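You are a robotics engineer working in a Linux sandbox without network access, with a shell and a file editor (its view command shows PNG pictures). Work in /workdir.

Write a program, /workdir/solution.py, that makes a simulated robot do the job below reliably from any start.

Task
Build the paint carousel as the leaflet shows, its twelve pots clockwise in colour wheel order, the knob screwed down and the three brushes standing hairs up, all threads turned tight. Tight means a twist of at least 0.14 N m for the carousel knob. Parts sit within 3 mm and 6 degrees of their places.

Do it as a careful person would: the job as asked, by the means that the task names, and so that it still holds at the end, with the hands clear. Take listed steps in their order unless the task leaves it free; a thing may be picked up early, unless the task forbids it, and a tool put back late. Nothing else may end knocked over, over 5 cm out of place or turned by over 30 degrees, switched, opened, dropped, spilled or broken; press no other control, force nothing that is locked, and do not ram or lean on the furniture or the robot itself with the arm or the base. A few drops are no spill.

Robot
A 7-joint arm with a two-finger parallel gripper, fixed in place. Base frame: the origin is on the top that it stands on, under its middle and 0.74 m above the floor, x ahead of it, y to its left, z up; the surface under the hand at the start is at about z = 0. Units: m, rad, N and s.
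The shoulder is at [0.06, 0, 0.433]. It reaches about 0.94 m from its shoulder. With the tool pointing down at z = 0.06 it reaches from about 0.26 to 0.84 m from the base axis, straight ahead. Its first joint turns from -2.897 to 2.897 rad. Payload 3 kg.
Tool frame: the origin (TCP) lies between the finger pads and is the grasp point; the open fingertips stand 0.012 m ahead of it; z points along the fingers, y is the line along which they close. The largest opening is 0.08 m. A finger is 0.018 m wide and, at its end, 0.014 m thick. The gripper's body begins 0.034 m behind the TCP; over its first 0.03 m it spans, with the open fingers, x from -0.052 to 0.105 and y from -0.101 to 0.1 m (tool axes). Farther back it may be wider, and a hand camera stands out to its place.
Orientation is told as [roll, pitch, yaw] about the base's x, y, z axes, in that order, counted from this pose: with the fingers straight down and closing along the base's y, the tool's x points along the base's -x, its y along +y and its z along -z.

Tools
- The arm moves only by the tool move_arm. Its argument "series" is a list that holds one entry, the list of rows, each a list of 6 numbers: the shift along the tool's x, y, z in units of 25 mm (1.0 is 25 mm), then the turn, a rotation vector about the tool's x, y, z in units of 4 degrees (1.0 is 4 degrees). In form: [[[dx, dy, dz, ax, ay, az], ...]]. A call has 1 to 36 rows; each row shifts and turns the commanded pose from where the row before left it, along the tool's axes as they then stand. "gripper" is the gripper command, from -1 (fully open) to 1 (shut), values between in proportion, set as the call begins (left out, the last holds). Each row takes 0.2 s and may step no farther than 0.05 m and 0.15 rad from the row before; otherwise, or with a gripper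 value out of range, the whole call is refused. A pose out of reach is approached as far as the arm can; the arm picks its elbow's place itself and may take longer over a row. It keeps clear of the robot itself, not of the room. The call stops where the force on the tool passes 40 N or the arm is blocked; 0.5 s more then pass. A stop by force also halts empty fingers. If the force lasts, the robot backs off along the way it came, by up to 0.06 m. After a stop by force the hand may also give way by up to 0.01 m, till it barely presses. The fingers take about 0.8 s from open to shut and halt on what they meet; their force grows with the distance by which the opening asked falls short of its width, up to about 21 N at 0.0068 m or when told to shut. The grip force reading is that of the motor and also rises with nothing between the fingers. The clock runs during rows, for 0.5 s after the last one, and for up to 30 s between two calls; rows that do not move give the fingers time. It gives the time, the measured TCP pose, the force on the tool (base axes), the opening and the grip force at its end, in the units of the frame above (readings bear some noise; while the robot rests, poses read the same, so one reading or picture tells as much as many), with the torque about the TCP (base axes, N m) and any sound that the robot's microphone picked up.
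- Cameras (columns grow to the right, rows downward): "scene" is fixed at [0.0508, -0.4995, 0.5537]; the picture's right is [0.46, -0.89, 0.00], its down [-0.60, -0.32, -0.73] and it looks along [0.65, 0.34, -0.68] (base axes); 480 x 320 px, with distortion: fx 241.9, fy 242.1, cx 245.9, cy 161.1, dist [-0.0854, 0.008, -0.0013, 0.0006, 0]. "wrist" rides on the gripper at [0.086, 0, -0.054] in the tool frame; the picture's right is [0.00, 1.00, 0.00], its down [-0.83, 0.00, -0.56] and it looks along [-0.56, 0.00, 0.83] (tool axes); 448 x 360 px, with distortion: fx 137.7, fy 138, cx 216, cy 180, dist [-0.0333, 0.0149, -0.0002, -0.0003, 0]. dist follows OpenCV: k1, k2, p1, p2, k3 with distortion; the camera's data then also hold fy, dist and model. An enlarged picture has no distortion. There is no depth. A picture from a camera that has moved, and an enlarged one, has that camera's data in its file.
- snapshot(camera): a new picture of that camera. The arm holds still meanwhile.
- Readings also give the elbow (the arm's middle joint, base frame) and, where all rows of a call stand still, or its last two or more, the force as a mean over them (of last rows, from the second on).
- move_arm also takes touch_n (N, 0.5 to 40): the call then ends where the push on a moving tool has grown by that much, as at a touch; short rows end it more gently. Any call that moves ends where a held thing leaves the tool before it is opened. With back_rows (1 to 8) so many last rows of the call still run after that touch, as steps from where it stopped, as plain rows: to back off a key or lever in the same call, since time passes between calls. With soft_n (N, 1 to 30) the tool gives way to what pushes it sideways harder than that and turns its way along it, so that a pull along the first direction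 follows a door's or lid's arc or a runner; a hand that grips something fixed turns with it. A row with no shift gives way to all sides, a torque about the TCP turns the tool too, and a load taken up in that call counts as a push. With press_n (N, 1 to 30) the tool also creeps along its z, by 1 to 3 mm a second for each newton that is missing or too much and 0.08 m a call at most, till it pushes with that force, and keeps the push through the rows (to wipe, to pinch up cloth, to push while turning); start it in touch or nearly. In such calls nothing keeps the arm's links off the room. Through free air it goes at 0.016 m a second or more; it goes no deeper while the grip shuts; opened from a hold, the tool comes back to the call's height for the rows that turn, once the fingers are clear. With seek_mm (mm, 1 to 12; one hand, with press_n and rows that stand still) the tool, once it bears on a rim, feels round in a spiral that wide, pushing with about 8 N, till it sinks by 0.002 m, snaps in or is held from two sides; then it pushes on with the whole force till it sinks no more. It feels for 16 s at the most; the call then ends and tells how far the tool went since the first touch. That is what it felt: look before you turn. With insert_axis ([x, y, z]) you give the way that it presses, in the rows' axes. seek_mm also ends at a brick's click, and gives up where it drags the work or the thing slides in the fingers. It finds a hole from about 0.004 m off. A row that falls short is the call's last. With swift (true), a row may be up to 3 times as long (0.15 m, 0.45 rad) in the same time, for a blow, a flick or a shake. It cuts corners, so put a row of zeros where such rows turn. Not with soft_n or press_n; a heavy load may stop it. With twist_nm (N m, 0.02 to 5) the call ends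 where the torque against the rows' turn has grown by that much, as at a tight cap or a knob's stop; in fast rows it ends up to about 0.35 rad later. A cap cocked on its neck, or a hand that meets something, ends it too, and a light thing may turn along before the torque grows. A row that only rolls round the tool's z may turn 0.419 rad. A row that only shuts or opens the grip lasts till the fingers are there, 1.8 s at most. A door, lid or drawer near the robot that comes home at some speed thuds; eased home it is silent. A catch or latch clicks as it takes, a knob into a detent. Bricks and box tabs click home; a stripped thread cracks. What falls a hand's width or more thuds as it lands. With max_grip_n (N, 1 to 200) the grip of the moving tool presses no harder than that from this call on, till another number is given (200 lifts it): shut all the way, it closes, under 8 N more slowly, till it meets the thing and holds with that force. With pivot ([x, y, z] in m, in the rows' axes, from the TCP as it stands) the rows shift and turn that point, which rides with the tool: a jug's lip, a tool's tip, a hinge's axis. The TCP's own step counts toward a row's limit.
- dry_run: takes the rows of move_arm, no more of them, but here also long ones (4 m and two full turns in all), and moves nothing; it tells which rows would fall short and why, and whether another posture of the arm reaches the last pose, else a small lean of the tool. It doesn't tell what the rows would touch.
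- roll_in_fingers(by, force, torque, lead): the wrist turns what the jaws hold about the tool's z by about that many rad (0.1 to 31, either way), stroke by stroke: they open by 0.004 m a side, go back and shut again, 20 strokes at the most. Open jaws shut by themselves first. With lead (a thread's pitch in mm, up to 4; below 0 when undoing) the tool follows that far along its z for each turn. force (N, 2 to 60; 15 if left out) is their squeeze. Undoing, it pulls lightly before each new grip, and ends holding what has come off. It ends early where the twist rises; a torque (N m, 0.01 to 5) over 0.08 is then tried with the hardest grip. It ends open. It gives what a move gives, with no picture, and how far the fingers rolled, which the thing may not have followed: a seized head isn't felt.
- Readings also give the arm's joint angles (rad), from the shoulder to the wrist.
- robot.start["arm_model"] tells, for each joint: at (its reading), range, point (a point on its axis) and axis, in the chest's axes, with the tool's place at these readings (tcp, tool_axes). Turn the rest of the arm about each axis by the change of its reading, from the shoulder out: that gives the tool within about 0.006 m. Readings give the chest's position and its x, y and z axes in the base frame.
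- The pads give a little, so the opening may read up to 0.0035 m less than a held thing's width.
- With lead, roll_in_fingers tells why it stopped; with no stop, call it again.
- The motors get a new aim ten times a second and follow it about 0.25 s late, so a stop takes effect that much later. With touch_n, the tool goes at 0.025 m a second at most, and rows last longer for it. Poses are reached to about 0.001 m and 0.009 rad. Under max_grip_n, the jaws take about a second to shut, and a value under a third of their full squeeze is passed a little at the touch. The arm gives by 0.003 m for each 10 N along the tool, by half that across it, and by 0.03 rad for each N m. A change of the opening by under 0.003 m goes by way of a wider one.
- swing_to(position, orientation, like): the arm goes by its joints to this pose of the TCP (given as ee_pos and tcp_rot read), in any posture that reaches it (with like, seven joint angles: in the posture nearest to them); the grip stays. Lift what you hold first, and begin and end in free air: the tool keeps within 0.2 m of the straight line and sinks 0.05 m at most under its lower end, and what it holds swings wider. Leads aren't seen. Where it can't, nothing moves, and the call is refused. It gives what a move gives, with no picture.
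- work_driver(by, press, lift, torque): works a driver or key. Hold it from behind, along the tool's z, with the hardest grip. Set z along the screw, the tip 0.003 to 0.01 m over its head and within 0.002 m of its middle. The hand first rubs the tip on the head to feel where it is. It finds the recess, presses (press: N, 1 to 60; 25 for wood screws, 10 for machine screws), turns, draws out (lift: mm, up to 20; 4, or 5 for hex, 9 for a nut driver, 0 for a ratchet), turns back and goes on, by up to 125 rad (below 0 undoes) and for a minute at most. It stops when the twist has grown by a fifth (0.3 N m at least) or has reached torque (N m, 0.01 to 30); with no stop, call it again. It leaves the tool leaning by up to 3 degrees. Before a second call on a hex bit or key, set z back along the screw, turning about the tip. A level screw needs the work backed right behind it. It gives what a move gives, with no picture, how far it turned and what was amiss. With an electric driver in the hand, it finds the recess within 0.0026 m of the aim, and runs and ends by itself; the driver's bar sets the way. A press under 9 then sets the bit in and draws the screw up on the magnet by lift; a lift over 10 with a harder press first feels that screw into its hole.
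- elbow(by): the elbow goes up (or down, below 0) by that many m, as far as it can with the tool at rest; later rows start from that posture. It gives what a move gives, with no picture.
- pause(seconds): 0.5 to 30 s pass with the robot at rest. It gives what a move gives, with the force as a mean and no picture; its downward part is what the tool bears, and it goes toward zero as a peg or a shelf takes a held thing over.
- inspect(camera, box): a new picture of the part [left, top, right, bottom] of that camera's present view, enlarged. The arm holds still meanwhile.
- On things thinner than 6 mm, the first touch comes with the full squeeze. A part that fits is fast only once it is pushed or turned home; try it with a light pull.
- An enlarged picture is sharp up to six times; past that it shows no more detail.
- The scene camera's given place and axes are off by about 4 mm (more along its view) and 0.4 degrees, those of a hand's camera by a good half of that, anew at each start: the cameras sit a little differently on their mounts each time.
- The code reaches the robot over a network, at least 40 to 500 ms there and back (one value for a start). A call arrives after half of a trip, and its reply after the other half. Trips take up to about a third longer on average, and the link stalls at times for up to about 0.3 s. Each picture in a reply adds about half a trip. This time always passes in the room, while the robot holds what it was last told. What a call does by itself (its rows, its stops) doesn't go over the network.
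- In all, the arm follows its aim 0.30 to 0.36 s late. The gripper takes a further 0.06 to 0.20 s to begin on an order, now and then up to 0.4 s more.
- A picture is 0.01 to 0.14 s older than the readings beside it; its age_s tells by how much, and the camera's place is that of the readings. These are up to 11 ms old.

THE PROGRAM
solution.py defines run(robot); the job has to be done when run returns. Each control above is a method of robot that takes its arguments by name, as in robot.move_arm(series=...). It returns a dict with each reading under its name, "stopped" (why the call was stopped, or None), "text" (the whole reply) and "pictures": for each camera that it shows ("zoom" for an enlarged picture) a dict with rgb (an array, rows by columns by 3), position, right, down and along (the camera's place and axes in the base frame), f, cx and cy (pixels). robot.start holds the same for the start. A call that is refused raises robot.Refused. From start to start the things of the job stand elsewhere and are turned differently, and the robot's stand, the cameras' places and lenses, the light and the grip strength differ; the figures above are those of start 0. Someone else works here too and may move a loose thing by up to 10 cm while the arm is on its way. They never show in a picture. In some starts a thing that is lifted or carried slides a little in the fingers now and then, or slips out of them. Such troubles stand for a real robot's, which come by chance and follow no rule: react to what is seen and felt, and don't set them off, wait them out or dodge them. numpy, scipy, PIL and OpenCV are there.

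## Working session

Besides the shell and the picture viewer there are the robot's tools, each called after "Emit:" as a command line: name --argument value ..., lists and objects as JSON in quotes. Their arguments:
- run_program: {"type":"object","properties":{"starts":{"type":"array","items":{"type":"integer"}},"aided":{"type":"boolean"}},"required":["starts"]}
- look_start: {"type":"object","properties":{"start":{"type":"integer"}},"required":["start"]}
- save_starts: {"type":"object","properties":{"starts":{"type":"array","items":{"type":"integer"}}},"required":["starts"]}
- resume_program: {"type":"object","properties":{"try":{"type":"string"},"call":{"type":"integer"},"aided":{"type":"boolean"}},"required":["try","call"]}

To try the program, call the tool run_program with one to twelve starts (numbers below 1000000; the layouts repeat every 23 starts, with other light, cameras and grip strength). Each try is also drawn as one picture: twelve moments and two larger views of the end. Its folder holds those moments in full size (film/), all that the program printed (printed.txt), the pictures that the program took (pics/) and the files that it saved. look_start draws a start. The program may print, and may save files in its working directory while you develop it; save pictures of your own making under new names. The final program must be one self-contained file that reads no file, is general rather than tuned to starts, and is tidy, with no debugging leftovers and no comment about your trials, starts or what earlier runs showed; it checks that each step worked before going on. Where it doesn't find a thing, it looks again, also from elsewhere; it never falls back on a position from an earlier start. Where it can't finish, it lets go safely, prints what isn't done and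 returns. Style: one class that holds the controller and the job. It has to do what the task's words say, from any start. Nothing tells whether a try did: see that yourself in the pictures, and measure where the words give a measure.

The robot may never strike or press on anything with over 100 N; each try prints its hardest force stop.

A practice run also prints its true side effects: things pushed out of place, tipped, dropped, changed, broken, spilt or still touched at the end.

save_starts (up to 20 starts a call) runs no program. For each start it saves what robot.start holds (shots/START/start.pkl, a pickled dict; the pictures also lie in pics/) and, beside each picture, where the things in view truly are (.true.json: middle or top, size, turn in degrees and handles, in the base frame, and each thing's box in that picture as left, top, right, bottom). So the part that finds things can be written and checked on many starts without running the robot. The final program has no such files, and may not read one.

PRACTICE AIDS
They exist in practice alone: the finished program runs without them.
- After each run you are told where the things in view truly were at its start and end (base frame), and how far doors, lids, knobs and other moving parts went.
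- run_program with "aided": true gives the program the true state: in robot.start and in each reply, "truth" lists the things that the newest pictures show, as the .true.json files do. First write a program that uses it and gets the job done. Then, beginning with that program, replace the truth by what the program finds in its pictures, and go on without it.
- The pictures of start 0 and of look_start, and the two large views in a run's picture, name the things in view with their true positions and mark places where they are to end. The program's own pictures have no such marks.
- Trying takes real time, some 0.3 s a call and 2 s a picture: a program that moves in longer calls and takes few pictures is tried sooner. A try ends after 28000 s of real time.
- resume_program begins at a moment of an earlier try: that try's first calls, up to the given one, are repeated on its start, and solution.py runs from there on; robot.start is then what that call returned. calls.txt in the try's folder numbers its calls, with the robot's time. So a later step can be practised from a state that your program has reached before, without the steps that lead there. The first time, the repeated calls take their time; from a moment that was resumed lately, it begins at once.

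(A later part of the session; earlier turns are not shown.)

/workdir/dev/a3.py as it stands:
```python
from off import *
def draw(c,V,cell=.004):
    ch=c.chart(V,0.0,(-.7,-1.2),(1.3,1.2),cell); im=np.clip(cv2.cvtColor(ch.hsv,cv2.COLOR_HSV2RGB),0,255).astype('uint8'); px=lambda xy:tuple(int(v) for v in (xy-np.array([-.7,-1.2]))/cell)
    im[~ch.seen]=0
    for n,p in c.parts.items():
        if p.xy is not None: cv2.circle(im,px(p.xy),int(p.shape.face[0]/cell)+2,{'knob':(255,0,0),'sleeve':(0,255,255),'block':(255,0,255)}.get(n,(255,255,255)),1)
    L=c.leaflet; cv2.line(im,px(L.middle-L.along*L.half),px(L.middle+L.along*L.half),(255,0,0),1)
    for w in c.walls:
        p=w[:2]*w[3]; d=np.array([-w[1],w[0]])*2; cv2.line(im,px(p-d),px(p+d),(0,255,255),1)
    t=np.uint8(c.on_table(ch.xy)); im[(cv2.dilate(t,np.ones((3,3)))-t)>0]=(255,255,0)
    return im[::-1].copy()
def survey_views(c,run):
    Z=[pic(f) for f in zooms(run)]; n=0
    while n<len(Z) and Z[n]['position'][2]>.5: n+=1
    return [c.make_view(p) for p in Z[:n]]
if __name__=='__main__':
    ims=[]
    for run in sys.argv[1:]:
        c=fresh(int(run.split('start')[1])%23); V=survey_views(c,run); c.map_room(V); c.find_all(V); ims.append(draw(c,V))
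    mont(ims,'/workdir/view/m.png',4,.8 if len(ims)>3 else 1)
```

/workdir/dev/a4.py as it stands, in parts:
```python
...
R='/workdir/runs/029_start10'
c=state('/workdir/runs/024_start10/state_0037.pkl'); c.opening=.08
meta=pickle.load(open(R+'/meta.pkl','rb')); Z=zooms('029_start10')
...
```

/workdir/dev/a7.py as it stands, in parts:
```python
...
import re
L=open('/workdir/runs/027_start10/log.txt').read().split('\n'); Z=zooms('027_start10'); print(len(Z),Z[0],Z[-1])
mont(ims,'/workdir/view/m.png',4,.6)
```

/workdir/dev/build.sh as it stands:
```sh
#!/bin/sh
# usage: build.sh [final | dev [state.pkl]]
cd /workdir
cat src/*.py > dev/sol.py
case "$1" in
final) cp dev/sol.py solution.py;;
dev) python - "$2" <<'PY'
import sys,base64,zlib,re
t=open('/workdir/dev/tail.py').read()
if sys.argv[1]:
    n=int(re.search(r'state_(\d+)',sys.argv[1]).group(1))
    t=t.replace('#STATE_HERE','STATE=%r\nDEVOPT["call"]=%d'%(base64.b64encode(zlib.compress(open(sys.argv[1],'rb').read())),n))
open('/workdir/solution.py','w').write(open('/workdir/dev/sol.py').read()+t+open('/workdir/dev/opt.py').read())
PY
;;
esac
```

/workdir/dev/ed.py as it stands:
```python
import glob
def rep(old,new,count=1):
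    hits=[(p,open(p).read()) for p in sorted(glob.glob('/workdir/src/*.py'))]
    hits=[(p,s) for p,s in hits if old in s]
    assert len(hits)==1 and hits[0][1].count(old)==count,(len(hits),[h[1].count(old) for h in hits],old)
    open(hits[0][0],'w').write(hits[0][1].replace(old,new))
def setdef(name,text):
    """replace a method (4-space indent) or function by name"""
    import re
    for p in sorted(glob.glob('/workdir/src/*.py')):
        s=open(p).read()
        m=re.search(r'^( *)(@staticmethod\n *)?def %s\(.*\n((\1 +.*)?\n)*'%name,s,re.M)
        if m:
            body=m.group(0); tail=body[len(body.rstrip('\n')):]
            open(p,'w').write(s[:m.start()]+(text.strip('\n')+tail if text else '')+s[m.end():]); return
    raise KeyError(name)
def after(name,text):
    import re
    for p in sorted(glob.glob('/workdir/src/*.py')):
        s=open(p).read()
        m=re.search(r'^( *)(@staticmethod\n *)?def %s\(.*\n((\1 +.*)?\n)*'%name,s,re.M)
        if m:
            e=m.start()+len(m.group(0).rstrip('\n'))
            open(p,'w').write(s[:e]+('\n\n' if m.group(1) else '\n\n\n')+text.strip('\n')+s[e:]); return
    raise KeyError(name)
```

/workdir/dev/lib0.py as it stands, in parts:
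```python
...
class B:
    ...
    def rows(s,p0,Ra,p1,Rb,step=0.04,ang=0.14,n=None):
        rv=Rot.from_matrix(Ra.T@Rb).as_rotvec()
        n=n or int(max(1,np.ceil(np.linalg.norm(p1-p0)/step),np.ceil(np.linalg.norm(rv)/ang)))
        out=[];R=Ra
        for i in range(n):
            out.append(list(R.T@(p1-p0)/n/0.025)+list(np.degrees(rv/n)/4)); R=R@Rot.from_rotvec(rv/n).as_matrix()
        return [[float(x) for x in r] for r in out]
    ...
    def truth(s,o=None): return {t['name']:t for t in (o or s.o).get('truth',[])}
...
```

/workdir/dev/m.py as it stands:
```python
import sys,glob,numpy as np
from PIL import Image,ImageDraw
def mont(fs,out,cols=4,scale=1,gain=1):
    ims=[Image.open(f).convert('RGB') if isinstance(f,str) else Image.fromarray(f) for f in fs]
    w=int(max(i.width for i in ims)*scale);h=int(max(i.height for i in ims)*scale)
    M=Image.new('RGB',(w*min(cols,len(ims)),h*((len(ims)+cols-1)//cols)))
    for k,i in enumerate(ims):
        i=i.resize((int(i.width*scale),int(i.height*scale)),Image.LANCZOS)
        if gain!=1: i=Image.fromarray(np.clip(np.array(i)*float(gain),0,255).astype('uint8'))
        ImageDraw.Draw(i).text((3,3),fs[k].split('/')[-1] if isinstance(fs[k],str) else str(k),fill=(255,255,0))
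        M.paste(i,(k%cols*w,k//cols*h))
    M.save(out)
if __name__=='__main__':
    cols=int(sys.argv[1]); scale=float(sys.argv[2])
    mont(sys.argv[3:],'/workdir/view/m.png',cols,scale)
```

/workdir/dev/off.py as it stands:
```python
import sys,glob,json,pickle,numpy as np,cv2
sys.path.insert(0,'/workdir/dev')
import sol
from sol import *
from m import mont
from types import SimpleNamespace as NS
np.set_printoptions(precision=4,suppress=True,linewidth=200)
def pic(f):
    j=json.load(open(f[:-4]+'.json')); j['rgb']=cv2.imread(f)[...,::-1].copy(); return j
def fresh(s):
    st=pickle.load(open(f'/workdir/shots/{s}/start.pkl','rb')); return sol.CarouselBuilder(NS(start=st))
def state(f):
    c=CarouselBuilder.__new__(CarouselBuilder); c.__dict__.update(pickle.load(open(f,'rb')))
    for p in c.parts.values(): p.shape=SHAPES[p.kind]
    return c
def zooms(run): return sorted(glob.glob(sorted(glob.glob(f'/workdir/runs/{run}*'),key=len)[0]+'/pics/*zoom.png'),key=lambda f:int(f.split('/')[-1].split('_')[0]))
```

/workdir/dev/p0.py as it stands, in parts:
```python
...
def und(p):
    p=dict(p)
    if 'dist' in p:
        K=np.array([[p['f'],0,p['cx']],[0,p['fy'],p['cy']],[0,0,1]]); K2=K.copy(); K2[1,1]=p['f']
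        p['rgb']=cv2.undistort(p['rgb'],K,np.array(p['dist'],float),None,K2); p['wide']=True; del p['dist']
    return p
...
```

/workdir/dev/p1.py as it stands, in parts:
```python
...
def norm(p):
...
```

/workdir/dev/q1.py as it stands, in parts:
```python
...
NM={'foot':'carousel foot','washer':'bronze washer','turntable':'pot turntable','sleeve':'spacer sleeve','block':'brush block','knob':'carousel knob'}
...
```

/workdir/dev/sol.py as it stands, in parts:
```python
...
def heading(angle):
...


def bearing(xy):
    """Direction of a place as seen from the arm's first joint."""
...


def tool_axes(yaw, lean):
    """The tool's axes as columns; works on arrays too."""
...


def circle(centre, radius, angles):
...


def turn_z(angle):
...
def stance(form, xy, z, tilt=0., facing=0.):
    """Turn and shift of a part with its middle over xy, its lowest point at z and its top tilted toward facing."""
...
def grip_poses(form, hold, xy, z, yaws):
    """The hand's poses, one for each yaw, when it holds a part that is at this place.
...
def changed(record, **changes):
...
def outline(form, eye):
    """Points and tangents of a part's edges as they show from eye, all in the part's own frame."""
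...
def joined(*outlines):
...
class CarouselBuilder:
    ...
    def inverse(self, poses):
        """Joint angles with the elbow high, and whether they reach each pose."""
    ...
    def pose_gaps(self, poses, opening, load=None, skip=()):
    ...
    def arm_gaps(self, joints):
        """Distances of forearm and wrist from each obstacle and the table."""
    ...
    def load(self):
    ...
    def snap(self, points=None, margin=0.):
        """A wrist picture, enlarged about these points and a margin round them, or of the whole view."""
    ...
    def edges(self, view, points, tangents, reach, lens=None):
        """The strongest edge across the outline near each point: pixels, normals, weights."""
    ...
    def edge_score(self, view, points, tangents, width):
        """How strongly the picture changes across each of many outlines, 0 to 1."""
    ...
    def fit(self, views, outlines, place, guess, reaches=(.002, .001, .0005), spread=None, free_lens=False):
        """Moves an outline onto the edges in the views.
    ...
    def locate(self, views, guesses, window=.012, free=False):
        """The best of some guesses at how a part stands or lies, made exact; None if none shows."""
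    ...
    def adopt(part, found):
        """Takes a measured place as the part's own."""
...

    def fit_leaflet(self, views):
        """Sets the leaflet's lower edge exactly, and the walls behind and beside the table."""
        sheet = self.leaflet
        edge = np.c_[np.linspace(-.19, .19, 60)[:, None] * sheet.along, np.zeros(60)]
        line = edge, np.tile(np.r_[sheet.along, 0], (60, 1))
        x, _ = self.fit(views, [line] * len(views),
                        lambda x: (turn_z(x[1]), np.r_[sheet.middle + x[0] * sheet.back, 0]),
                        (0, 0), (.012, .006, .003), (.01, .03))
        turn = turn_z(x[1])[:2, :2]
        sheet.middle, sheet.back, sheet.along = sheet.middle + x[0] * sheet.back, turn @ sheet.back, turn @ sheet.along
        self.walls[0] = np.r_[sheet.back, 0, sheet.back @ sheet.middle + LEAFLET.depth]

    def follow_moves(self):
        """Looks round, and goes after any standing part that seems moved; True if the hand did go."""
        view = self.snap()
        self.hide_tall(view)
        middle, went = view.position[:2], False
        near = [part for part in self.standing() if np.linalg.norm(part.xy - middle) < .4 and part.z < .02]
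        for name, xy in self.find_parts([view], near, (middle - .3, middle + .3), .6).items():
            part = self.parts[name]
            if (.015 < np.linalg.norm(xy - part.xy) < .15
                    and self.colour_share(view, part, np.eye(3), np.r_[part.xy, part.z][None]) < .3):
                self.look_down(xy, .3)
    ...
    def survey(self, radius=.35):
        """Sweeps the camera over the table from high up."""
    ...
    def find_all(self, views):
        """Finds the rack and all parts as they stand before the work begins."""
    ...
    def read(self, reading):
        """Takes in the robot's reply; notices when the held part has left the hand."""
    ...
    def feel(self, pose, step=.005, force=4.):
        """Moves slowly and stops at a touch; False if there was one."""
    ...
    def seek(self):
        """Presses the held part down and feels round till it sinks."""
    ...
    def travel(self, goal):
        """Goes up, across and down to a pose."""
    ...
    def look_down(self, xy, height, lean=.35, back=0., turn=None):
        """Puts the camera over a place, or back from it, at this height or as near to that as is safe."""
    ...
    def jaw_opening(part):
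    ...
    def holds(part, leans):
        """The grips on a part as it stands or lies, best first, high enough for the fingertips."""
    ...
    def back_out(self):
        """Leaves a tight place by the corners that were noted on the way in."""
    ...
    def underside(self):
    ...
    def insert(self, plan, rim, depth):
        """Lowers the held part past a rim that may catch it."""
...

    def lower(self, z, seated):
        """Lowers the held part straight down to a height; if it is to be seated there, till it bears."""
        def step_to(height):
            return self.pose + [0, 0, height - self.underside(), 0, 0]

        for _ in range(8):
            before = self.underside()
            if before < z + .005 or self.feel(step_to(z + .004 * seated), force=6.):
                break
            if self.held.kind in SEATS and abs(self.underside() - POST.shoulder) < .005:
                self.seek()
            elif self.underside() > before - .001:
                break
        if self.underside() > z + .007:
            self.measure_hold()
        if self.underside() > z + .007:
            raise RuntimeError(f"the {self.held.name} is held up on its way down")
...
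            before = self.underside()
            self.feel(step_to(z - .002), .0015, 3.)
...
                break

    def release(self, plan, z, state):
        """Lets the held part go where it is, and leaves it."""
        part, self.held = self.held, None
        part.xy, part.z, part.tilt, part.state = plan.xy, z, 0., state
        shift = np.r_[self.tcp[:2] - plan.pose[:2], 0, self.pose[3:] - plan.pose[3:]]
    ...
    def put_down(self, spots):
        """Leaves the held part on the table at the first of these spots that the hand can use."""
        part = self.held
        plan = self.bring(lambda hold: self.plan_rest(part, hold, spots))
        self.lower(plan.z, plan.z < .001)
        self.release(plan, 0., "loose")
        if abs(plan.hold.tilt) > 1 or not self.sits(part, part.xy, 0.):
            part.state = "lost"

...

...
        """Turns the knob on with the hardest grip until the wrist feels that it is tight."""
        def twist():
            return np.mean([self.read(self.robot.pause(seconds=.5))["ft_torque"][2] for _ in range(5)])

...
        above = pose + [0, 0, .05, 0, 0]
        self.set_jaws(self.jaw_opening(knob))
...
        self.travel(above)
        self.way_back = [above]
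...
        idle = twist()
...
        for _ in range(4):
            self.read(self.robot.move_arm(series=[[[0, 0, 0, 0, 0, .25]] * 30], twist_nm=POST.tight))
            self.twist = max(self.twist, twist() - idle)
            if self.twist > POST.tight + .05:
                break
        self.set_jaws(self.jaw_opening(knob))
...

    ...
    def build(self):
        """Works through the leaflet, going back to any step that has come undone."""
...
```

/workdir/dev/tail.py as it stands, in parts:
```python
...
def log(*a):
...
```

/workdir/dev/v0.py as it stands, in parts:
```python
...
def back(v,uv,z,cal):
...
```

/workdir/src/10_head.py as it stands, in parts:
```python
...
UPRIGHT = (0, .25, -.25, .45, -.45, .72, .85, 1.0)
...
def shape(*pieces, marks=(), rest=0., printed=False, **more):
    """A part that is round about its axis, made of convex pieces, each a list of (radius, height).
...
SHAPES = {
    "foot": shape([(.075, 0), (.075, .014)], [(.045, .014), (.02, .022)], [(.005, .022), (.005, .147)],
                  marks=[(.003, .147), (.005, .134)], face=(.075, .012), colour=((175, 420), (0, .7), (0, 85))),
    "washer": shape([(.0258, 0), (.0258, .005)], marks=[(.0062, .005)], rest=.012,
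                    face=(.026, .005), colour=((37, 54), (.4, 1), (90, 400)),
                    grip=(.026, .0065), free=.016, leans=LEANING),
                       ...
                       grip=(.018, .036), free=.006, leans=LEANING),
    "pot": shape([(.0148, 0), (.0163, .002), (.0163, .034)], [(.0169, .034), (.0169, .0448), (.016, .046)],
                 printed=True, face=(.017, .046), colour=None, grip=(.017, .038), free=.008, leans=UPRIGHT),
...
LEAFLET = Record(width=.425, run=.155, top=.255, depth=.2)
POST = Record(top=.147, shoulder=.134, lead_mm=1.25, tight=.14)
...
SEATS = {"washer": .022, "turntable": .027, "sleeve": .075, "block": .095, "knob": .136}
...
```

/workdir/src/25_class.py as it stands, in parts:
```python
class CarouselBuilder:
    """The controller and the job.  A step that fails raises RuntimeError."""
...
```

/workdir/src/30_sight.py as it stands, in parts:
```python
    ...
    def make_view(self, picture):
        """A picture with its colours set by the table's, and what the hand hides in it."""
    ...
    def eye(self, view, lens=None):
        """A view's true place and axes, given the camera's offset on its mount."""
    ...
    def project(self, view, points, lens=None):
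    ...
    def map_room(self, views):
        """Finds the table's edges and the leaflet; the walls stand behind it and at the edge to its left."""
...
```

View /workdir/view/m.png

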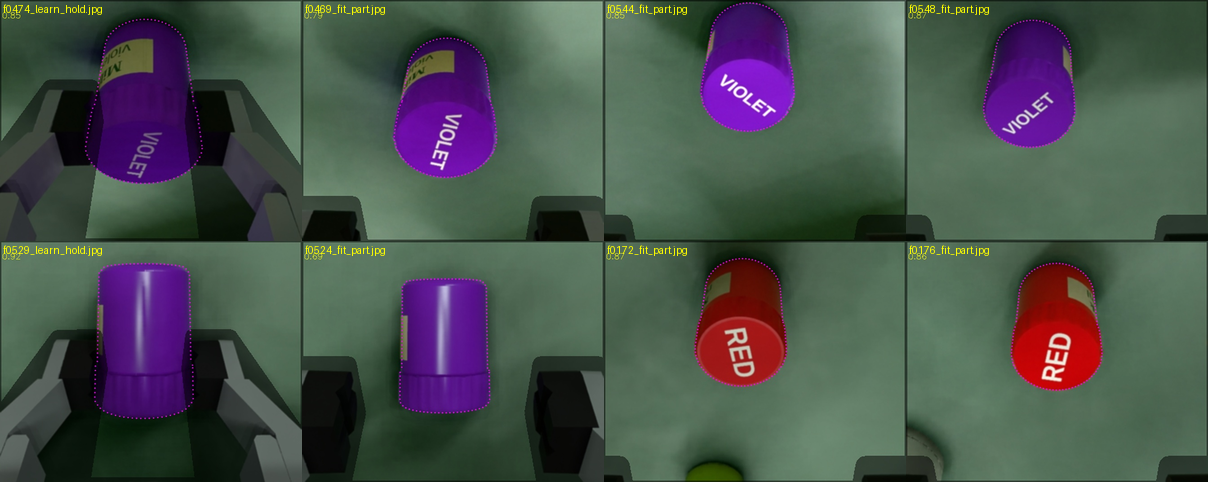

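```bash
cd /workdir; cat > dev/a8.py <<'EOF'
from off import *
import re
R='/workdir/runs/030_start10'
L=open(R+'/log.txt').read().split('\n')
calls=[int(re.search(r'#(\d+) inspect',l).group(1)) for l in L if re.search(r'#(\d+) inspect',l)]
Z=dict(zip(calls,zooms('030_start10'))); print(len(calls),len(zooms('030_start10')))
c=state(R+'/state_0037.pkl')
items=[(469,(.1074,.3814),0,0,.046),(474,(.1076,.3813),0,0,.0333),(544,(.0621,.3592),0,0,.046),(548,(.0618,.3593),0,0,.046),(172,(.2968,.1907),0,0,.046),(176,(.2966,.1908),0,0,.046),(524,(.0668,.42),np.pi/2,2.68,.046),(587,(.031,.4031),np.pi/2,3.11,.046)]
grp=[0,0,1,1,2,2,3,4]
V=[]
for n,xy,t,f,w in items:
    c.opening=w; V.append(c.make_view(pic(Z[n])))
def mk(p): return shape([(p[0],0),(p[1],p[2]),(p[3],.017),(p[4],.034)],[(p[5],p[6]),(p[5],p[7]),(p[8],p[9])])
p0=np.array([.0148,.0163,.002,.0163,.0163,.0169,.034,.0448,.016,.046])
x=np.r_[p0,np.concatenate([[*items[grp.index(g)][1],items[grp.index(g)][3]] for g in range(5)])]
def frame(x,k):
    g=x[10+3*grp[k]:][:3]; return stance(mk(p0),g[:2],0,items[k][2],g[2])
for reach in (.002,.0015,.001,.001,.0005):
    E=[]
    for k,v in enumerate(V):
        T,s=frame(x,k); P,Tn=outline(mk(x[:10]),(c.eye(v)[0]-s)@T); P=P@T.T+s
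        E.append(c.edges(v,P,Tn@T.T,max(2.,round(reach*v.f/np.linalg.norm(v.position-s)))))
    def res(y):
        out=[]
        for k,(v,e) in enumerate(zip(V,E)):
            T,s=frame(y,k); d=[]
            for piece in mk(y[:10]).pieces:
                pts=np.vstack([circle([0,0,z],r,np.arange(96)*np.pi/48) for r,z in piece])@T.T+s
                h=cv2.convexHull(np.float32(c.project(v,pts))); d.append([cv2.pointPolygonTest(h,tuple(q),True) for q in e.pixels.tolist()])
            out.append(np.max(d,0)*e.weights)
        return np.concatenate(out+[(y[:10]-p0)/.001])
    x=least_squares(res,x,loss='cauchy',x_scale=1e-3,max_nfev=15,jac=lambda y:np.stack([(res(y+d)-res(y-d))/1e-4 for d in np.eye(len(y))*5e-5],1)).x
    print(x[:10]*1e3,np.median(np.abs(res(x))))
print(x[10:].reshape(-1,3))
EOF
cd dev; python a8.py; cat > a9.py <<'EOF'
from off import *
c=state('/workdir/runs/030_start2/state_0177.pkl')
p=c.parts['red']; print(p.xy,c.foot.xy,vars(c.leaflet),c.walls,vars(c.rack))
for hold in c.holds(p,UPRIGHT):
    side=bearing(p.xy); yaws=side+np.arange(-1.85,3.5,np.radians(5)); poses=grip_poses(p.shape,hold,p.xy,0,yaws)
    g=c.pose_gaps(poses,.046,skip=['red']); j,r=c.inverse(poses); a=c.arm_gaps(j)
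    k=np.argmax(np.minimum(g.min(1),a.min(1))); print(hold.lean,'hand ok',(g.min(1)>.003).sum(),'reach',r.sum(),'best',g[k].min(),g[k].argmin(),a[k].min(),a[k].argmin(),g.shape[1])
EOF
python a9.py
```

```text
223 223
[14.0551 16.3418  2.3208 16.5511 16.5521 17.129  34.5066 43.9605 16.1383 46.0317] 0.2407812802117891
[13.9949 16.3367  2.291  16.5769 16.5464 17.14   34.4908 43.9474 16.1405 46.0263] 0.23360737583981078
[13.948  16.3362  2.2971 16.5887 16.577  17.1383 34.5166 43.8819 16.1336 46.0328] 0.1879861022113576
[13.8774 16.3358  2.3018 16.5812 16.5708 17.1425 34.4898 43.8868 16.1355 46.0402] 0.1880107338511034
[13.7523 16.3505  2.3264 16.5975 16.5766 17.1417 34.4387 43.9038 16.102  46.0697] 0.10676086609162738
[[0.1074 0.3815 0.1374]
 [0.062  0.3593 0.1465]
 [0.2967 0.1907 0.0185]
 [0.067  0.4202 2.6757]
 [0.0311 0.4033 3.1105]]
[0.5426 0.563 ] [0.3995 0.2982] {'middle': array([0.3121, 0.4983]), 'back': array([-0.0022,  1.    ]), 'along': array([-1.    , -0.0022]), 'half': np.float64(0.22897844250080318)} [array([-0.0022,  1.    ,  0.    ,  0.6976]), array([-1.    , -0.0042,  0.    ,  0.3382])] {'xy': array([0.609, 0.447]), 'angle': np.float64(3.001966313430247)}
0.0 hand ok 0 reach 62 best -0.027373194694519043 45 0.001638811081647873 47 49
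0.25 hand ok 0 reach 48 best -0.014636754989624023 45 3.855675458908081e-06 47 49
-0.25 hand ok 0 reach 50 best -0.023896634578704834 45 -0.006123501807451248 47 49
0.45 hand ok 0 reach 34 best -0.012820303440093994 45 0.04160834476351738 47 49
-0.45 hand ok 0 reach 40 best -0.019311845302581787 45 0.0446898452937603 47 49
0.72 hand ok 0 reach 29 best -0.014100611209869385 45 0.05 0 49
0.85 hand ok 0 reach 23 best -0.014330923557281494 45 0.05 0 49
1.0 hand ok 0 reach 13 best -0.014276266098022461 45 0.010436769041273983 41 49
```

View /workdir/runs/030_start2/film.png

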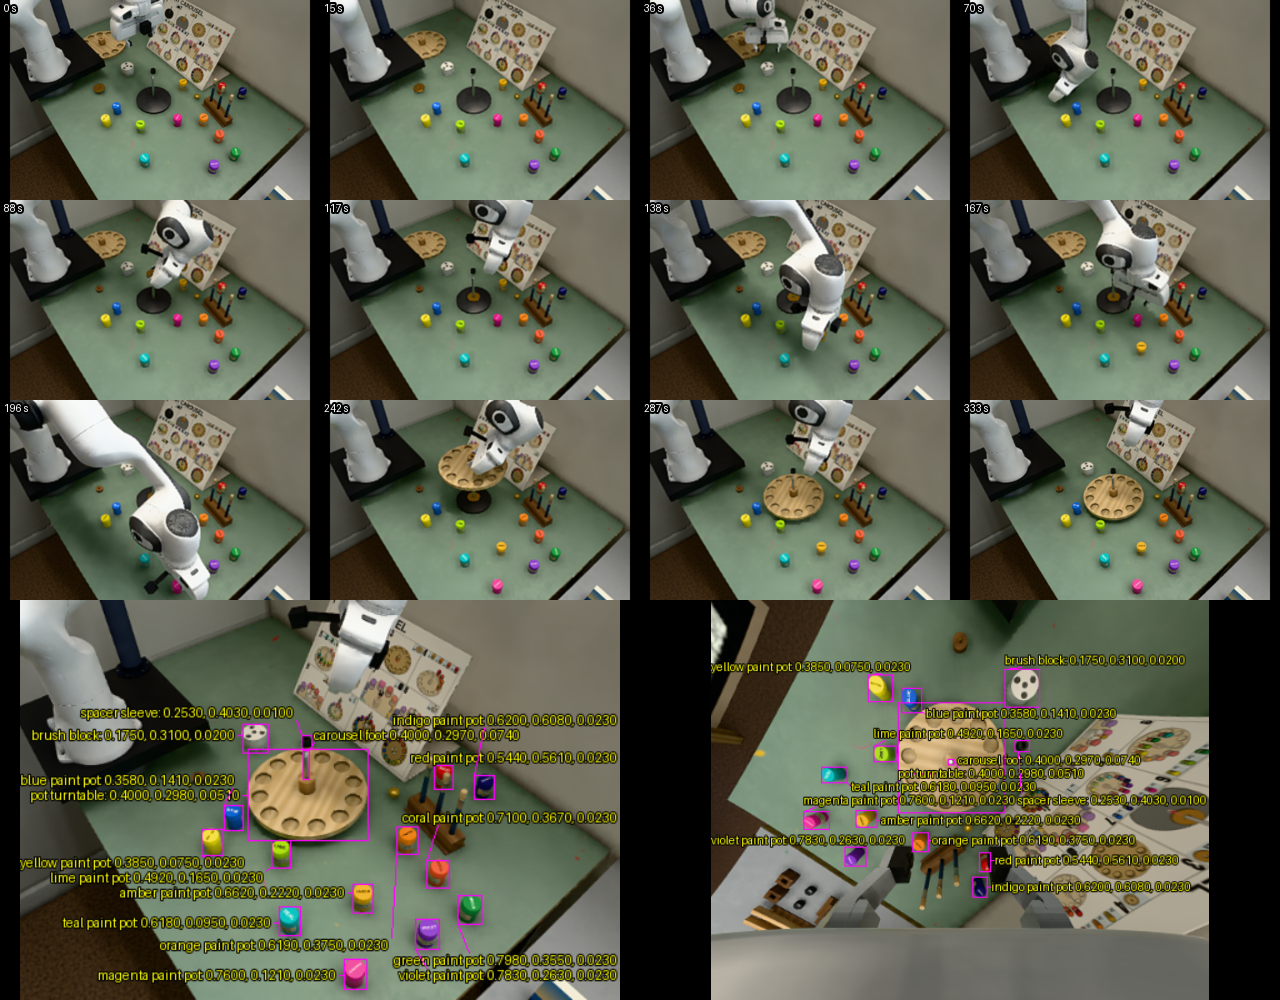

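```bash
cd /workdir; python - <<'EOF'
import json,glob
seen=set()
for f in glob.glob('shots/*/pics/*.true.json')+glob.glob('runs/030*/pics/*.true.json')[:0]:
    for t in json.load(open(f))['things']:
        if 'leaf' in t['name'] or 'brush' in t['name'] and 'block' not in t['name'] or 'rack' in t['name']:
            k=(f.split('/')[1],t['name'])
            if k not in seen: seen.add(k); print(k,{q:v for q,v in t.items() if q not in('name','box')})
EOF
cat > /tmp/e.py <<'EOF'
import sys; sys.path.insert(0,'/workdir/dev')
from ed import *
rep('''shape([(.0148, 0), (.0163, .002), (.0163, .034)], [(.0169, .034), (.0169, .0448), (.016, .046)],''','''shape([(.0138, 0), (.0164, .0023), (.0166, .0345)], [(.0171, .0345), (.0171, .0439), (.0161, .046)],''')
setdef('fit_leaflet','''
    def fit_leaflet(self, views):
        """Fits the leaflet's lower and side edges exactly, and sets the wall behind it."""
        sheet = self.leaflet
        along, up = np.r_[sheet.along, 0], np.r_[LEAFLET.run * sheet.back, LEAFLET.top]
        steps = np.linspace(.04, .96, 40)[:, None]
        shown = joined(((steps - .5) * LEAFLET.width * along, np.tile(along, (40, 1))),
                       *[(side * LEAFLET.width * along + steps * up, np.tile(up, (40, 1))) for side in (-.5, .5)])

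        def place(x):
            return turn_z(x[2]), np.r_[sheet.middle + x[0] * sheet.back + x[1] * sheet.along, 0]

        views = sorted(views, key=lambda view: np.linalg.norm(view.position[:2] - sheet.middle))[:12]
        starts = np.mgrid[-.012:.0121:.004, -.06:.0601:.004, :1].reshape(3, -1).T
        points = shown[0] + np.array([place(x)[1] for x in starts])[:, None]
        best = starts[np.argmax(sum(self.edge_score(view, points, shown[1], .004) for view in views))]
        x, _ = self.fit(views, [shown] * len(views), place, best, (.008, .005, .003, .002), (.01, .01, .02))
        turn, shift = place(x)
        self.leaflet = Record(middle=shift[:2], back=turn[:2, :2] @ sheet.back, along=turn[:2, :2] @ sheet.along,
                              half=LEAFLET.width / 2 + .002)
        self.walls[0] = np.r_[self.leaflet.back, 0, self.leaflet.back @ shift[:2] + LEAFLET.depth]
''')
EOF
python /tmp/e.py; sh dev/build.sh; cat > dev/a10.py <<'EOF'
from a3 import *
ims=[]
for run in ('030_start2','030_start10','030_start0'):
    s=int(run.split('start')[1]); c=fresh(s); c.lens=state(f'/workdir/runs/{run}/'+sorted(f.split('/')[-1] for f in glob.glob(f'/workdir/runs/{run}/state*'))[1]).lens
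    V=survey_views(c,run); c.map_room(V); m0=c.leaflet.middle; c.fit_leaflet(V); L=c.leaflet; print(run,m0,L.middle,L.back,L.middle+L.back*.0775)
    q=np.array([[*(L.middle+a*.2125*L.along+u*.155*L.back),u*.255] for a,u in((-1,0),(1,0),(1,1),(-1,1))])
    sc=[np.sum(cv2.remap(v.clear,np.float32(c.project(v,np.vstack([np.linspace(q[0],q[3],20),np.linspace(q[1],q[2],20)])))[None],None,0))*v.f**.5 for v in V]
    for k in np.argsort(sc)[::-1][:3]:
        v=V[k]; im=np.clip(v.rgb,0,255).astype('uint8')
        for a,b in zip(q,np.roll(q,1,0)):
            for p in c.project(v,np.linspace(a,b,25)):
                if np.abs(p).max()<3000: cv2.circle(im,tuple(int(t*16) for t in p),20,(255,0,255),-1,16,4)
        ims.append(im)
mont(ims,'/workdir/view/m.png',3,.9)
EOF
cd dev; python a10.py
```

```text
('13', 'stencil brush') {'centre': [0.572, 0.469, 0.08], 'size': [0.012, 0.012, 0.15], 'yaw': -20.0, 'tilt': 0, 'foot_top_z': [0.005, 0.155]}
030_start2 [0.3121 0.4998] [0.2805 0.498 ] [-0.0014  1.    ] [0.2803 0.5755]
030_start10 [0.5   0.428] [0.4971 0.4206] [ 1.    -0.001] [0.5746 0.4205]
030_start0 [ 0.692 -0.016] [ 0.6802 -0.0249] [ 0.7324 -0.6809] [ 0.7369 -0.0777]
```

View /workdir/view/m.png

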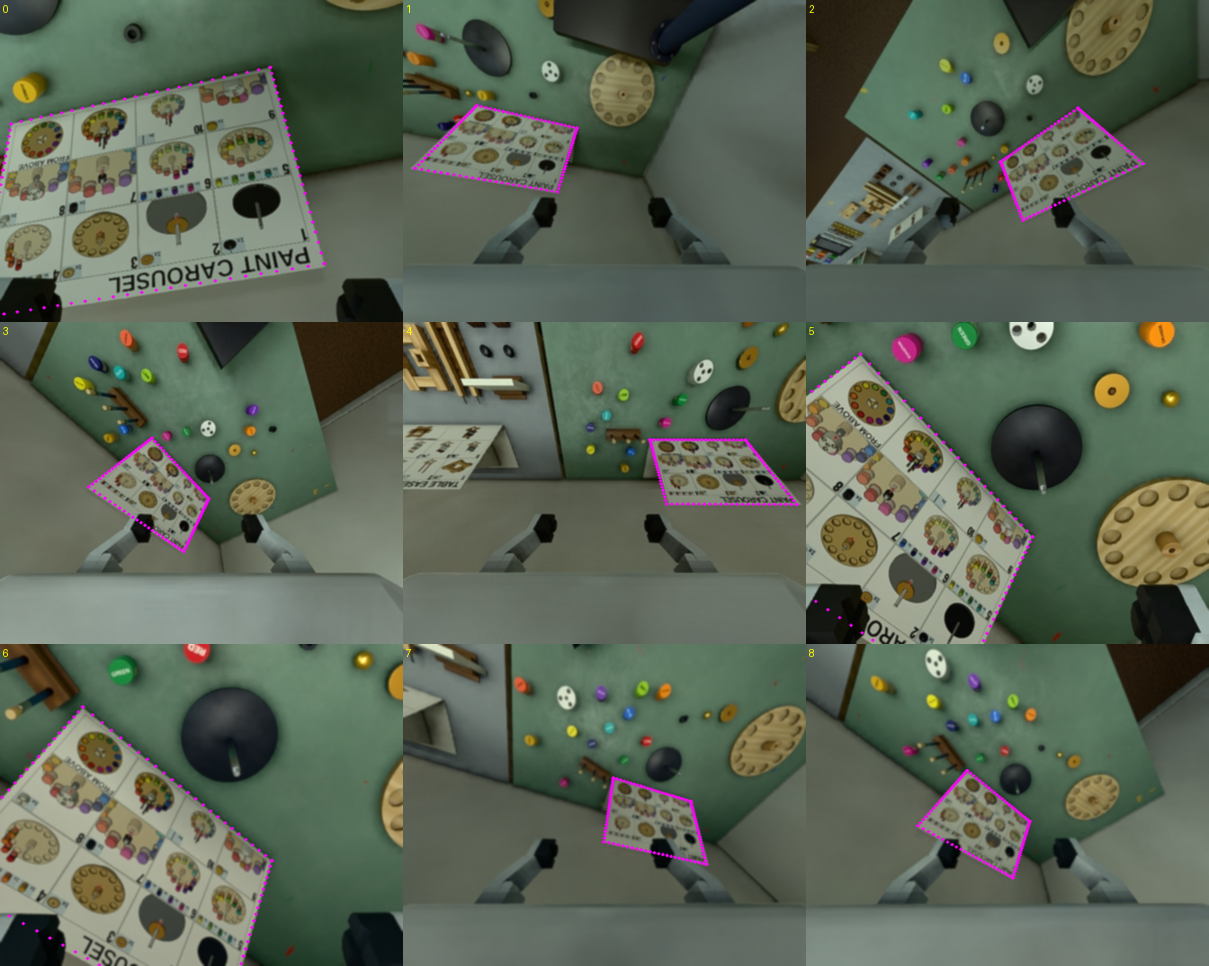

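```bash
cd /workdir
cat > /tmp/e.py <<'EOF'
import sys; sys.path.insert(0,'/workdir/dev')
from ed import *
setdef('lower','''
    def lower(self, z, seated):
        """Lowers the held part straight down to a height; if it is to be seated there, till it bears."""
        def step_to(height):
            return self.pose + np.r_[.00015 * np.array(self.reading["ft_force"][:2]), height - self.underside(), 0, 0]

        on_post, stalls = self.held.kind in SEATS and z > .02, 0
        for _ in range(14):
            before = self.underside()
            if before < z + .005 or self.feel(step_to(z + .004 * seated), force=6. + 3 * stalls * on_post):
                break
            if on_post and abs(self.underside() - POST.shoulder) < .005:
                self.seek()
            elif self.underside() > before - .003:
                stalls += 1
                if stalls > 1 + 2 * on_post:
                    break
        if self.underside() > z + .007:
            self.measure_hold()
        if self.underside() > z + .007:
            raise RuntimeError(f"the {self.held.name} is held up on its way down")
        for _ in range(3 * seated):
            before = self.underside()
            self.feel(step_to(z - .002), .0015, 3.)
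            if not z + .0008 < self.underside() < before - .0005:
                break
''')
setdef('sits','''
    def sits(self, part, xy, z, tolerance=.0025):
        """Looks at a place from the side, if need be from two; True if the part stands there."""
        form, turn = part.shape, self.pose[3] - bearing(self.pose)
        tolerance = .012 if part.kind == "brush" else tolerance
        for turn in (None, turn + (1.5 if turn < .8 else -1.5)):
            self.look_down(xy, z + form.height + .15 + form.radius / 2, 0, .12, turn)
            view = self.snap(np.r_[xy, z + form.face[1]], form.radius + .025)
            found = self.locate([view], [changed(part, xy=xy, z=z, tilt=0.)], tolerance + .004)
            if found and np.linalg.norm(found.xy - xy) < tolerance:
                return True
        return False
''')
rep('''not self.sits(part, part.xy, 0.):''','''not self.sits(part, part.xy, 0., .008):''')
setdef('tighten','''
    def tighten(self, knob):
        """Turns the knob on in small steps with the hardest grip, until the wrist feels that it is tight."""
        pose = np.r_[self.foot.xy, knob.z + knob.shape.grip[1] + .001, bearing(self.foot.xy) + .5, 0]
        self.set_jaws(self.jaw_opening(knob))
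        self.back_out()
        self.way_back = [pose + [0, 0, .05, 0, 0]]
        self.travel(self.way_back[0])
        self.feel(pose)
        self.grip(knob)
        twists = [0., 0.]
        while len(twists) < 30 and self.twist < POST.tight + .06:
            twists.append(self.read(self.robot.move_arm(series=[[[0, 0, 0, 0, 0, .4]]]))["ft_torque"][2])
            self.twist = max(self.twist, np.mean(twists[-3:]))
        self.set_jaws(self.jaw_opening(knob))
        self.back_out()
        if not self.sits(knob, knob.xy, knob.z):
            self.twist = 0.
            raise RuntimeError("the knob is not down on the block")
''')
EOF
python /tmp/e.py; sh dev/build.sh
cat > dev/mk23.py <<'EOF'
# states after the survey for all layouts (old surveys, uncalibrated lens; truth where known)
from q1 import *
import pickle
for s in range(int(sys.argv[1]),23,2):
    st=pickle.load(open(f'/workdir/shots/{s}/start.pkl','rb')); c=sol.CarouselBuilder(NS(start=st))
    V=[c.make_view(und(p)) for az,ps in survey(s) for p in ps]
    c.map_room(V); m0=c.leaflet.middle; c.fit_leaflet(V); c.find_all(V); T=truth(s); bad={}
    for n,p in c.parts.items():
        t=T.get(NM.get(n,n))
        if p.xy is None: bad[n]='lost'
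        elif t is not None and np.linalg.norm(p.xy-t[:2])>.012: bad[n]=round(np.linalg.norm(p.xy-t[:2])*1e3)
        if t is not None: c.adopt(p,sol.changed(p,xy=t[:2]))
    c.foot.state='mounted'; L=c.leaflet
    print(s,'leaf shift %.3f %.3f post along %.3f gap %.3f'%((L.middle-m0)@L.back,(L.middle-m0)@L.along,(c.foot.xy-L.middle)@L.along,(L.middle-c.foot.xy)@L.back),bad,flush=True)
    pickle.dump({k:v for k,v in vars(c).items() if k not in('robot','reading')},open(f'/workdir/dev/st{s}.pkl','wb'))
EOF
cat > dev/sim.py <<'EOF'
# offline planner test with a teleporting robot
from off import *
import time
class Sim(CarouselBuilder):
    def at(s,pose):
        j,r=s.inverse(pose[None]); s.pose,s.tcp,s.joints,s.axes=pose.copy(),pose[:3].copy(),j[0],tool_axes(pose[3],pose[4]); return r[0]
    def follow(s,poses,**k):
        s.path+=np.linalg.norm(np.diff(np.vstack([s.pose,poses])[:,:3],axis=0),axis=1).sum()
        if not s.at(np.array(poses[-1])): s.notes.append('unreached %s'%s.pose)
        return True
    def set_jaws(s,w): s.opening=w
    def grip(s,p): s.opening=2*p.shape.grip[0]
    def follow_moves(s): return False
    def measure_part(s,p): pass
    def learn_hold(s,r): pass
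    def measure_hold(s): return False
    def measure_post(s): s.look_down(s.foot.xy,.3)
    def sits(s,p,xy,z,t=0): s.look_down(xy,z+p.shape.height+.15+p.shape.radius/2,0,.12); return True
    def read_wheel(s):
        s.look_down(s.foot.xy,.3); s.pockets=s.foot.xy+.1*heading(np.arctan2(*s.leaflet.back[::-1])+s.a0-np.arange(12)*np.pi/6)
    def read_block(s):
        s.look_down(s.foot.xy,.3)
        s.holes=[xy for xy in s.foot.xy+.0195*heading(s.a1+np.arange(3)*2*np.pi/3) if all(np.linalg.norm(xy-b.xy)>.015 for b in s.brushes if b.state=='mounted')]
    def screw_down(s,k):
        pose=np.r_[s.foot.xy,.1525,bearing(s.foot.xy)+.5,0]; s.opening=.04; s.back_out(); s.travel(pose+[0,0,.05,0,0]); s.sits(k,k.xy,k.z); s.twist=.2
        ps=np.tile(pose,(20,1)); ps[:,3]+=np.linspace(-3,3,20); j,r=s.inverse(ps)
        g=min(s.pose_gaps(ps,.04,skip=['knob','foot','block']).min(),s.arm_gaps(j[r]).min())
        if g<.015: s.notes.append('roll gap %.3f'%g)
    def move_aside(s,p): s.notes.append('aside '+p.name); super().move_aside(p)
    def find(s,p): raise RuntimeError('lost '+p.name)
    def plan_move(s,p,l,f):
        r=super().plan_move(p,l,f)
        if r and r.cost>4: s.notes.append('%s take %.1f'%(p.name,r.cost))
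        return r
    def bring(s,f):
        r=super().bring(f)
        if r.cost>7: s.notes.append('%s leave %.1f z%.3f l%.2f'%(s.held.name,r.cost,r.z,r.pose[4]))
        return r
def sim(n,seed=0):
    c=Sim.__new__(Sim); c.__dict__.update(pickle.load(open(f'/workdir/dev/st{n}.pkl','rb')))
    for p in c.parts.values(): p.shape=SHAPES[p.kind]
    g=np.random.default_rng(seed+100*n); c.a0,c.a1=g.uniform(-.26,.26),g.uniform(0,2.1)
    c.notes,c.path,c.reading,c.robot=[],0,{'stopped':None,'ft_force':[0,0,0]},NS(Refused=KeyError)
    c.at(np.r_[.45,0,.4,0,0]); return c
if __name__=='__main__':
    import io,contextlib
    for n in map(int,sys.argv[2:]):
        c=sim(n,int(sys.argv[1])); t=time.time(); o=io.StringIO()
        with contextlib.redirect_stdout(o): c.build()
        L=list(dict.fromkeys(l[:70] for l in o.getvalue().split('\n') if l and 'is built' not in l))
        print(n,'%.0fs'%(time.time()-t),list(dict.fromkeys(c.notes)),L,flush=True)
EOF
cd dev; export OMP_NUM_THREADS=1 OPENBLAS_NUM_THREADS=1; (python mk23.py 0 > /tmp/mk0.txt 2>&1 & python mk23.py 1 > /tmp/mk1.txt 2>&1; wait); cat /tmp/mk0.txt /tmp/mk1.txt | sort -n; timeout 200 python sim.py 0 2
```

```text
0 leaf shift -0.002 -0.012 post along -0.019 gap 0.118 {}
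1 leaf shift -0.002 0.007 post along 0.065 gap 0.164 {}
2 leaf shift -0.001 0.007 post along -0.118 gap 0.201 {}
3 leaf shift -0.003 -0.012 post along 0.011 gap 0.116 {}
4 leaf shift -0.005 -0.009 post along 0.057 gap 0.150 {}
5 leaf shift 0.002 0.029 post along -0.079 gap 0.209 {}
6 leaf shift -0.003 -0.009 post along -0.029 gap 0.131 {}
7 leaf shift -0.005 -0.011 post along 0.001 gap 0.147 {}
8 leaf shift -0.001 0.005 post along -0.025 gap 0.144 {}
9 leaf shift -0.002 0.006 post along -0.010 gap 0.154 {}
10 leaf shift -0.003 -0.005 post along 0.070 gap 0.114 {'turntable': 13}
11 leaf shift 0.002 -0.011 post along -0.017 gap 0.194 {}
12 leaf shift -0.003 -0.006 post along 0.029 gap 0.138 {}
13 leaf shift -0.004 0.009 post along 0.015 gap 0.186 {}
14 leaf shift -0.001 -0.012 post along 0.000 gap 0.123 {}
15 leaf shift -0.003 -0.015 post along 0.029 gap 0.147 {}
16 leaf shift -0.005 -0.013 post along 0.015 gap 0.106 {}
17 leaf shift -0.002 -0.008 post along -0.046 gap 0.212 {}
18 leaf shift -0.003 -0.016 post along -0.069 gap 0.194 {}
19 leaf shift 0.001 0.005 post along -0.021 gap 0.159 {}
20 leaf shift -0.003 0.012 post along -0.005 gap 0.100 {}
21 leaf shift -0.003 0.003 post along 0.077 gap 0.141 {}
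22 leaf shift -0.004 -0.008 post along -0.014 gap 0.103 {}
2 10s ['aside amber', 'aside indigo'] ['Setback: the hand cannot get at the indigo', 'Not done: indigo, violet, magenta, sleeve, block, knob, brush 1, brush']
```

```bash
cd /workdir/dev; cat > simall.sh <<'EOF'
#!/bin/sh
cd /workdir/dev; export OMP_NUM_THREADS=1 OPENBLAS_NUM_THREADS=1
python sim.py ${1:-0} 0 2 4 6 8 10 12 14 16 18 20 22 > /tmp/s0.txt 2>&1 & python sim.py ${1:-0} 1 3 5 7 9 11 13 15 17 19 21 > /tmp/s1.txt 2>&1; wait
cat /tmp/s0.txt /tmp/s1.txt | sort -n | tr -d "'" | sed 's/Setback: the //g; s/Not done: \([a-z0-9 ]*\).*/STOP \1/'
EOF
sh simall.sh
```

```text
0 12s [aside red] []
1 13s [aside orange, aside knob] []
2 10s [aside amber, aside indigo] [hand cannot get at the indigo, STOP indigo
3 5s [aside orange, aside lime, aside red] [hand cannot get at the red, STOP red
4 14s [aside amber, aside violet, aside knob, aside brush 3, brush 3 leave 7.3 z0.000 l0.95] [Setback: lost brush 3, STOP brush 3
5 10s [aside yellow, aside indigo, aside sleeve, aside teal] [hand cannot get at the teal, STOP teal
6 93s [aside violet] [Setback: there is no clear way for the arm, STOP coral
7 99s [aside yellow, aside blue, aside violet, aside block, aside red] [Setback: there is no clear way for the arm, STOP teal
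8 14s [aside teal, aside sleeve, aside magenta, aside brush 3, brush 3 leave 7.3 z0.000 l0.95] [Setback: lost brush 3, STOP brush 3
9 12s [aside orange, aside yellow, aside green, aside block, aside sleeve] [hand cannot get at the sleeve, STOP sleeve
10 14s [aside red] []
11 5s [aside orange, aside sleeve, aside knob, aside red] [hand cannot get at the red, STOP red
12 5s [aside knob, aside red] [hand cannot get at the red, STOP red
13 11s [aside lime, aside green, aside block, aside sleeve, aside teal] [hand cannot get at the teal, STOP teal
14 5s [aside blue, aside sleeve, aside red] [hand cannot get at the red, STOP red
15 14s [aside sleeve, aside orange, aside brush 3, brush 3 leave 7.3 z0.000 l0.95] [Setback: lost brush 3, STOP brush 3
16 13s [aside lime, aside knob, aside brush 3, brush 3 leave 7.4 z0.000 l0.95] [Setback: lost brush 3, STOP brush 3
17 12s [aside knob] []
18 66s [lime take 7.8, unreached [0.3887 0.0576 0.33   3.1473 0.35  ]] [Setback: there is no clear way for the arm, STOP violet
19 11s [aside orange, aside amber, aside green, aside indigo, aside knob, aside violet] [hand cannot get at the violet, STOP violet
20 16s [aside coral, aside sleeve, aside knob] []
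21 13s [aside amber, aside brush 3, brush 3 leave 7.3 z0.000 l0.95] [Setback: lost brush 3, STOP brush 3
22 17s [aside blue, aside violet, aside red, aside brush 3, brush 3 leave 7.4 z0.000 l0.95] [Setback: lost brush 3, STOP brush 3
```

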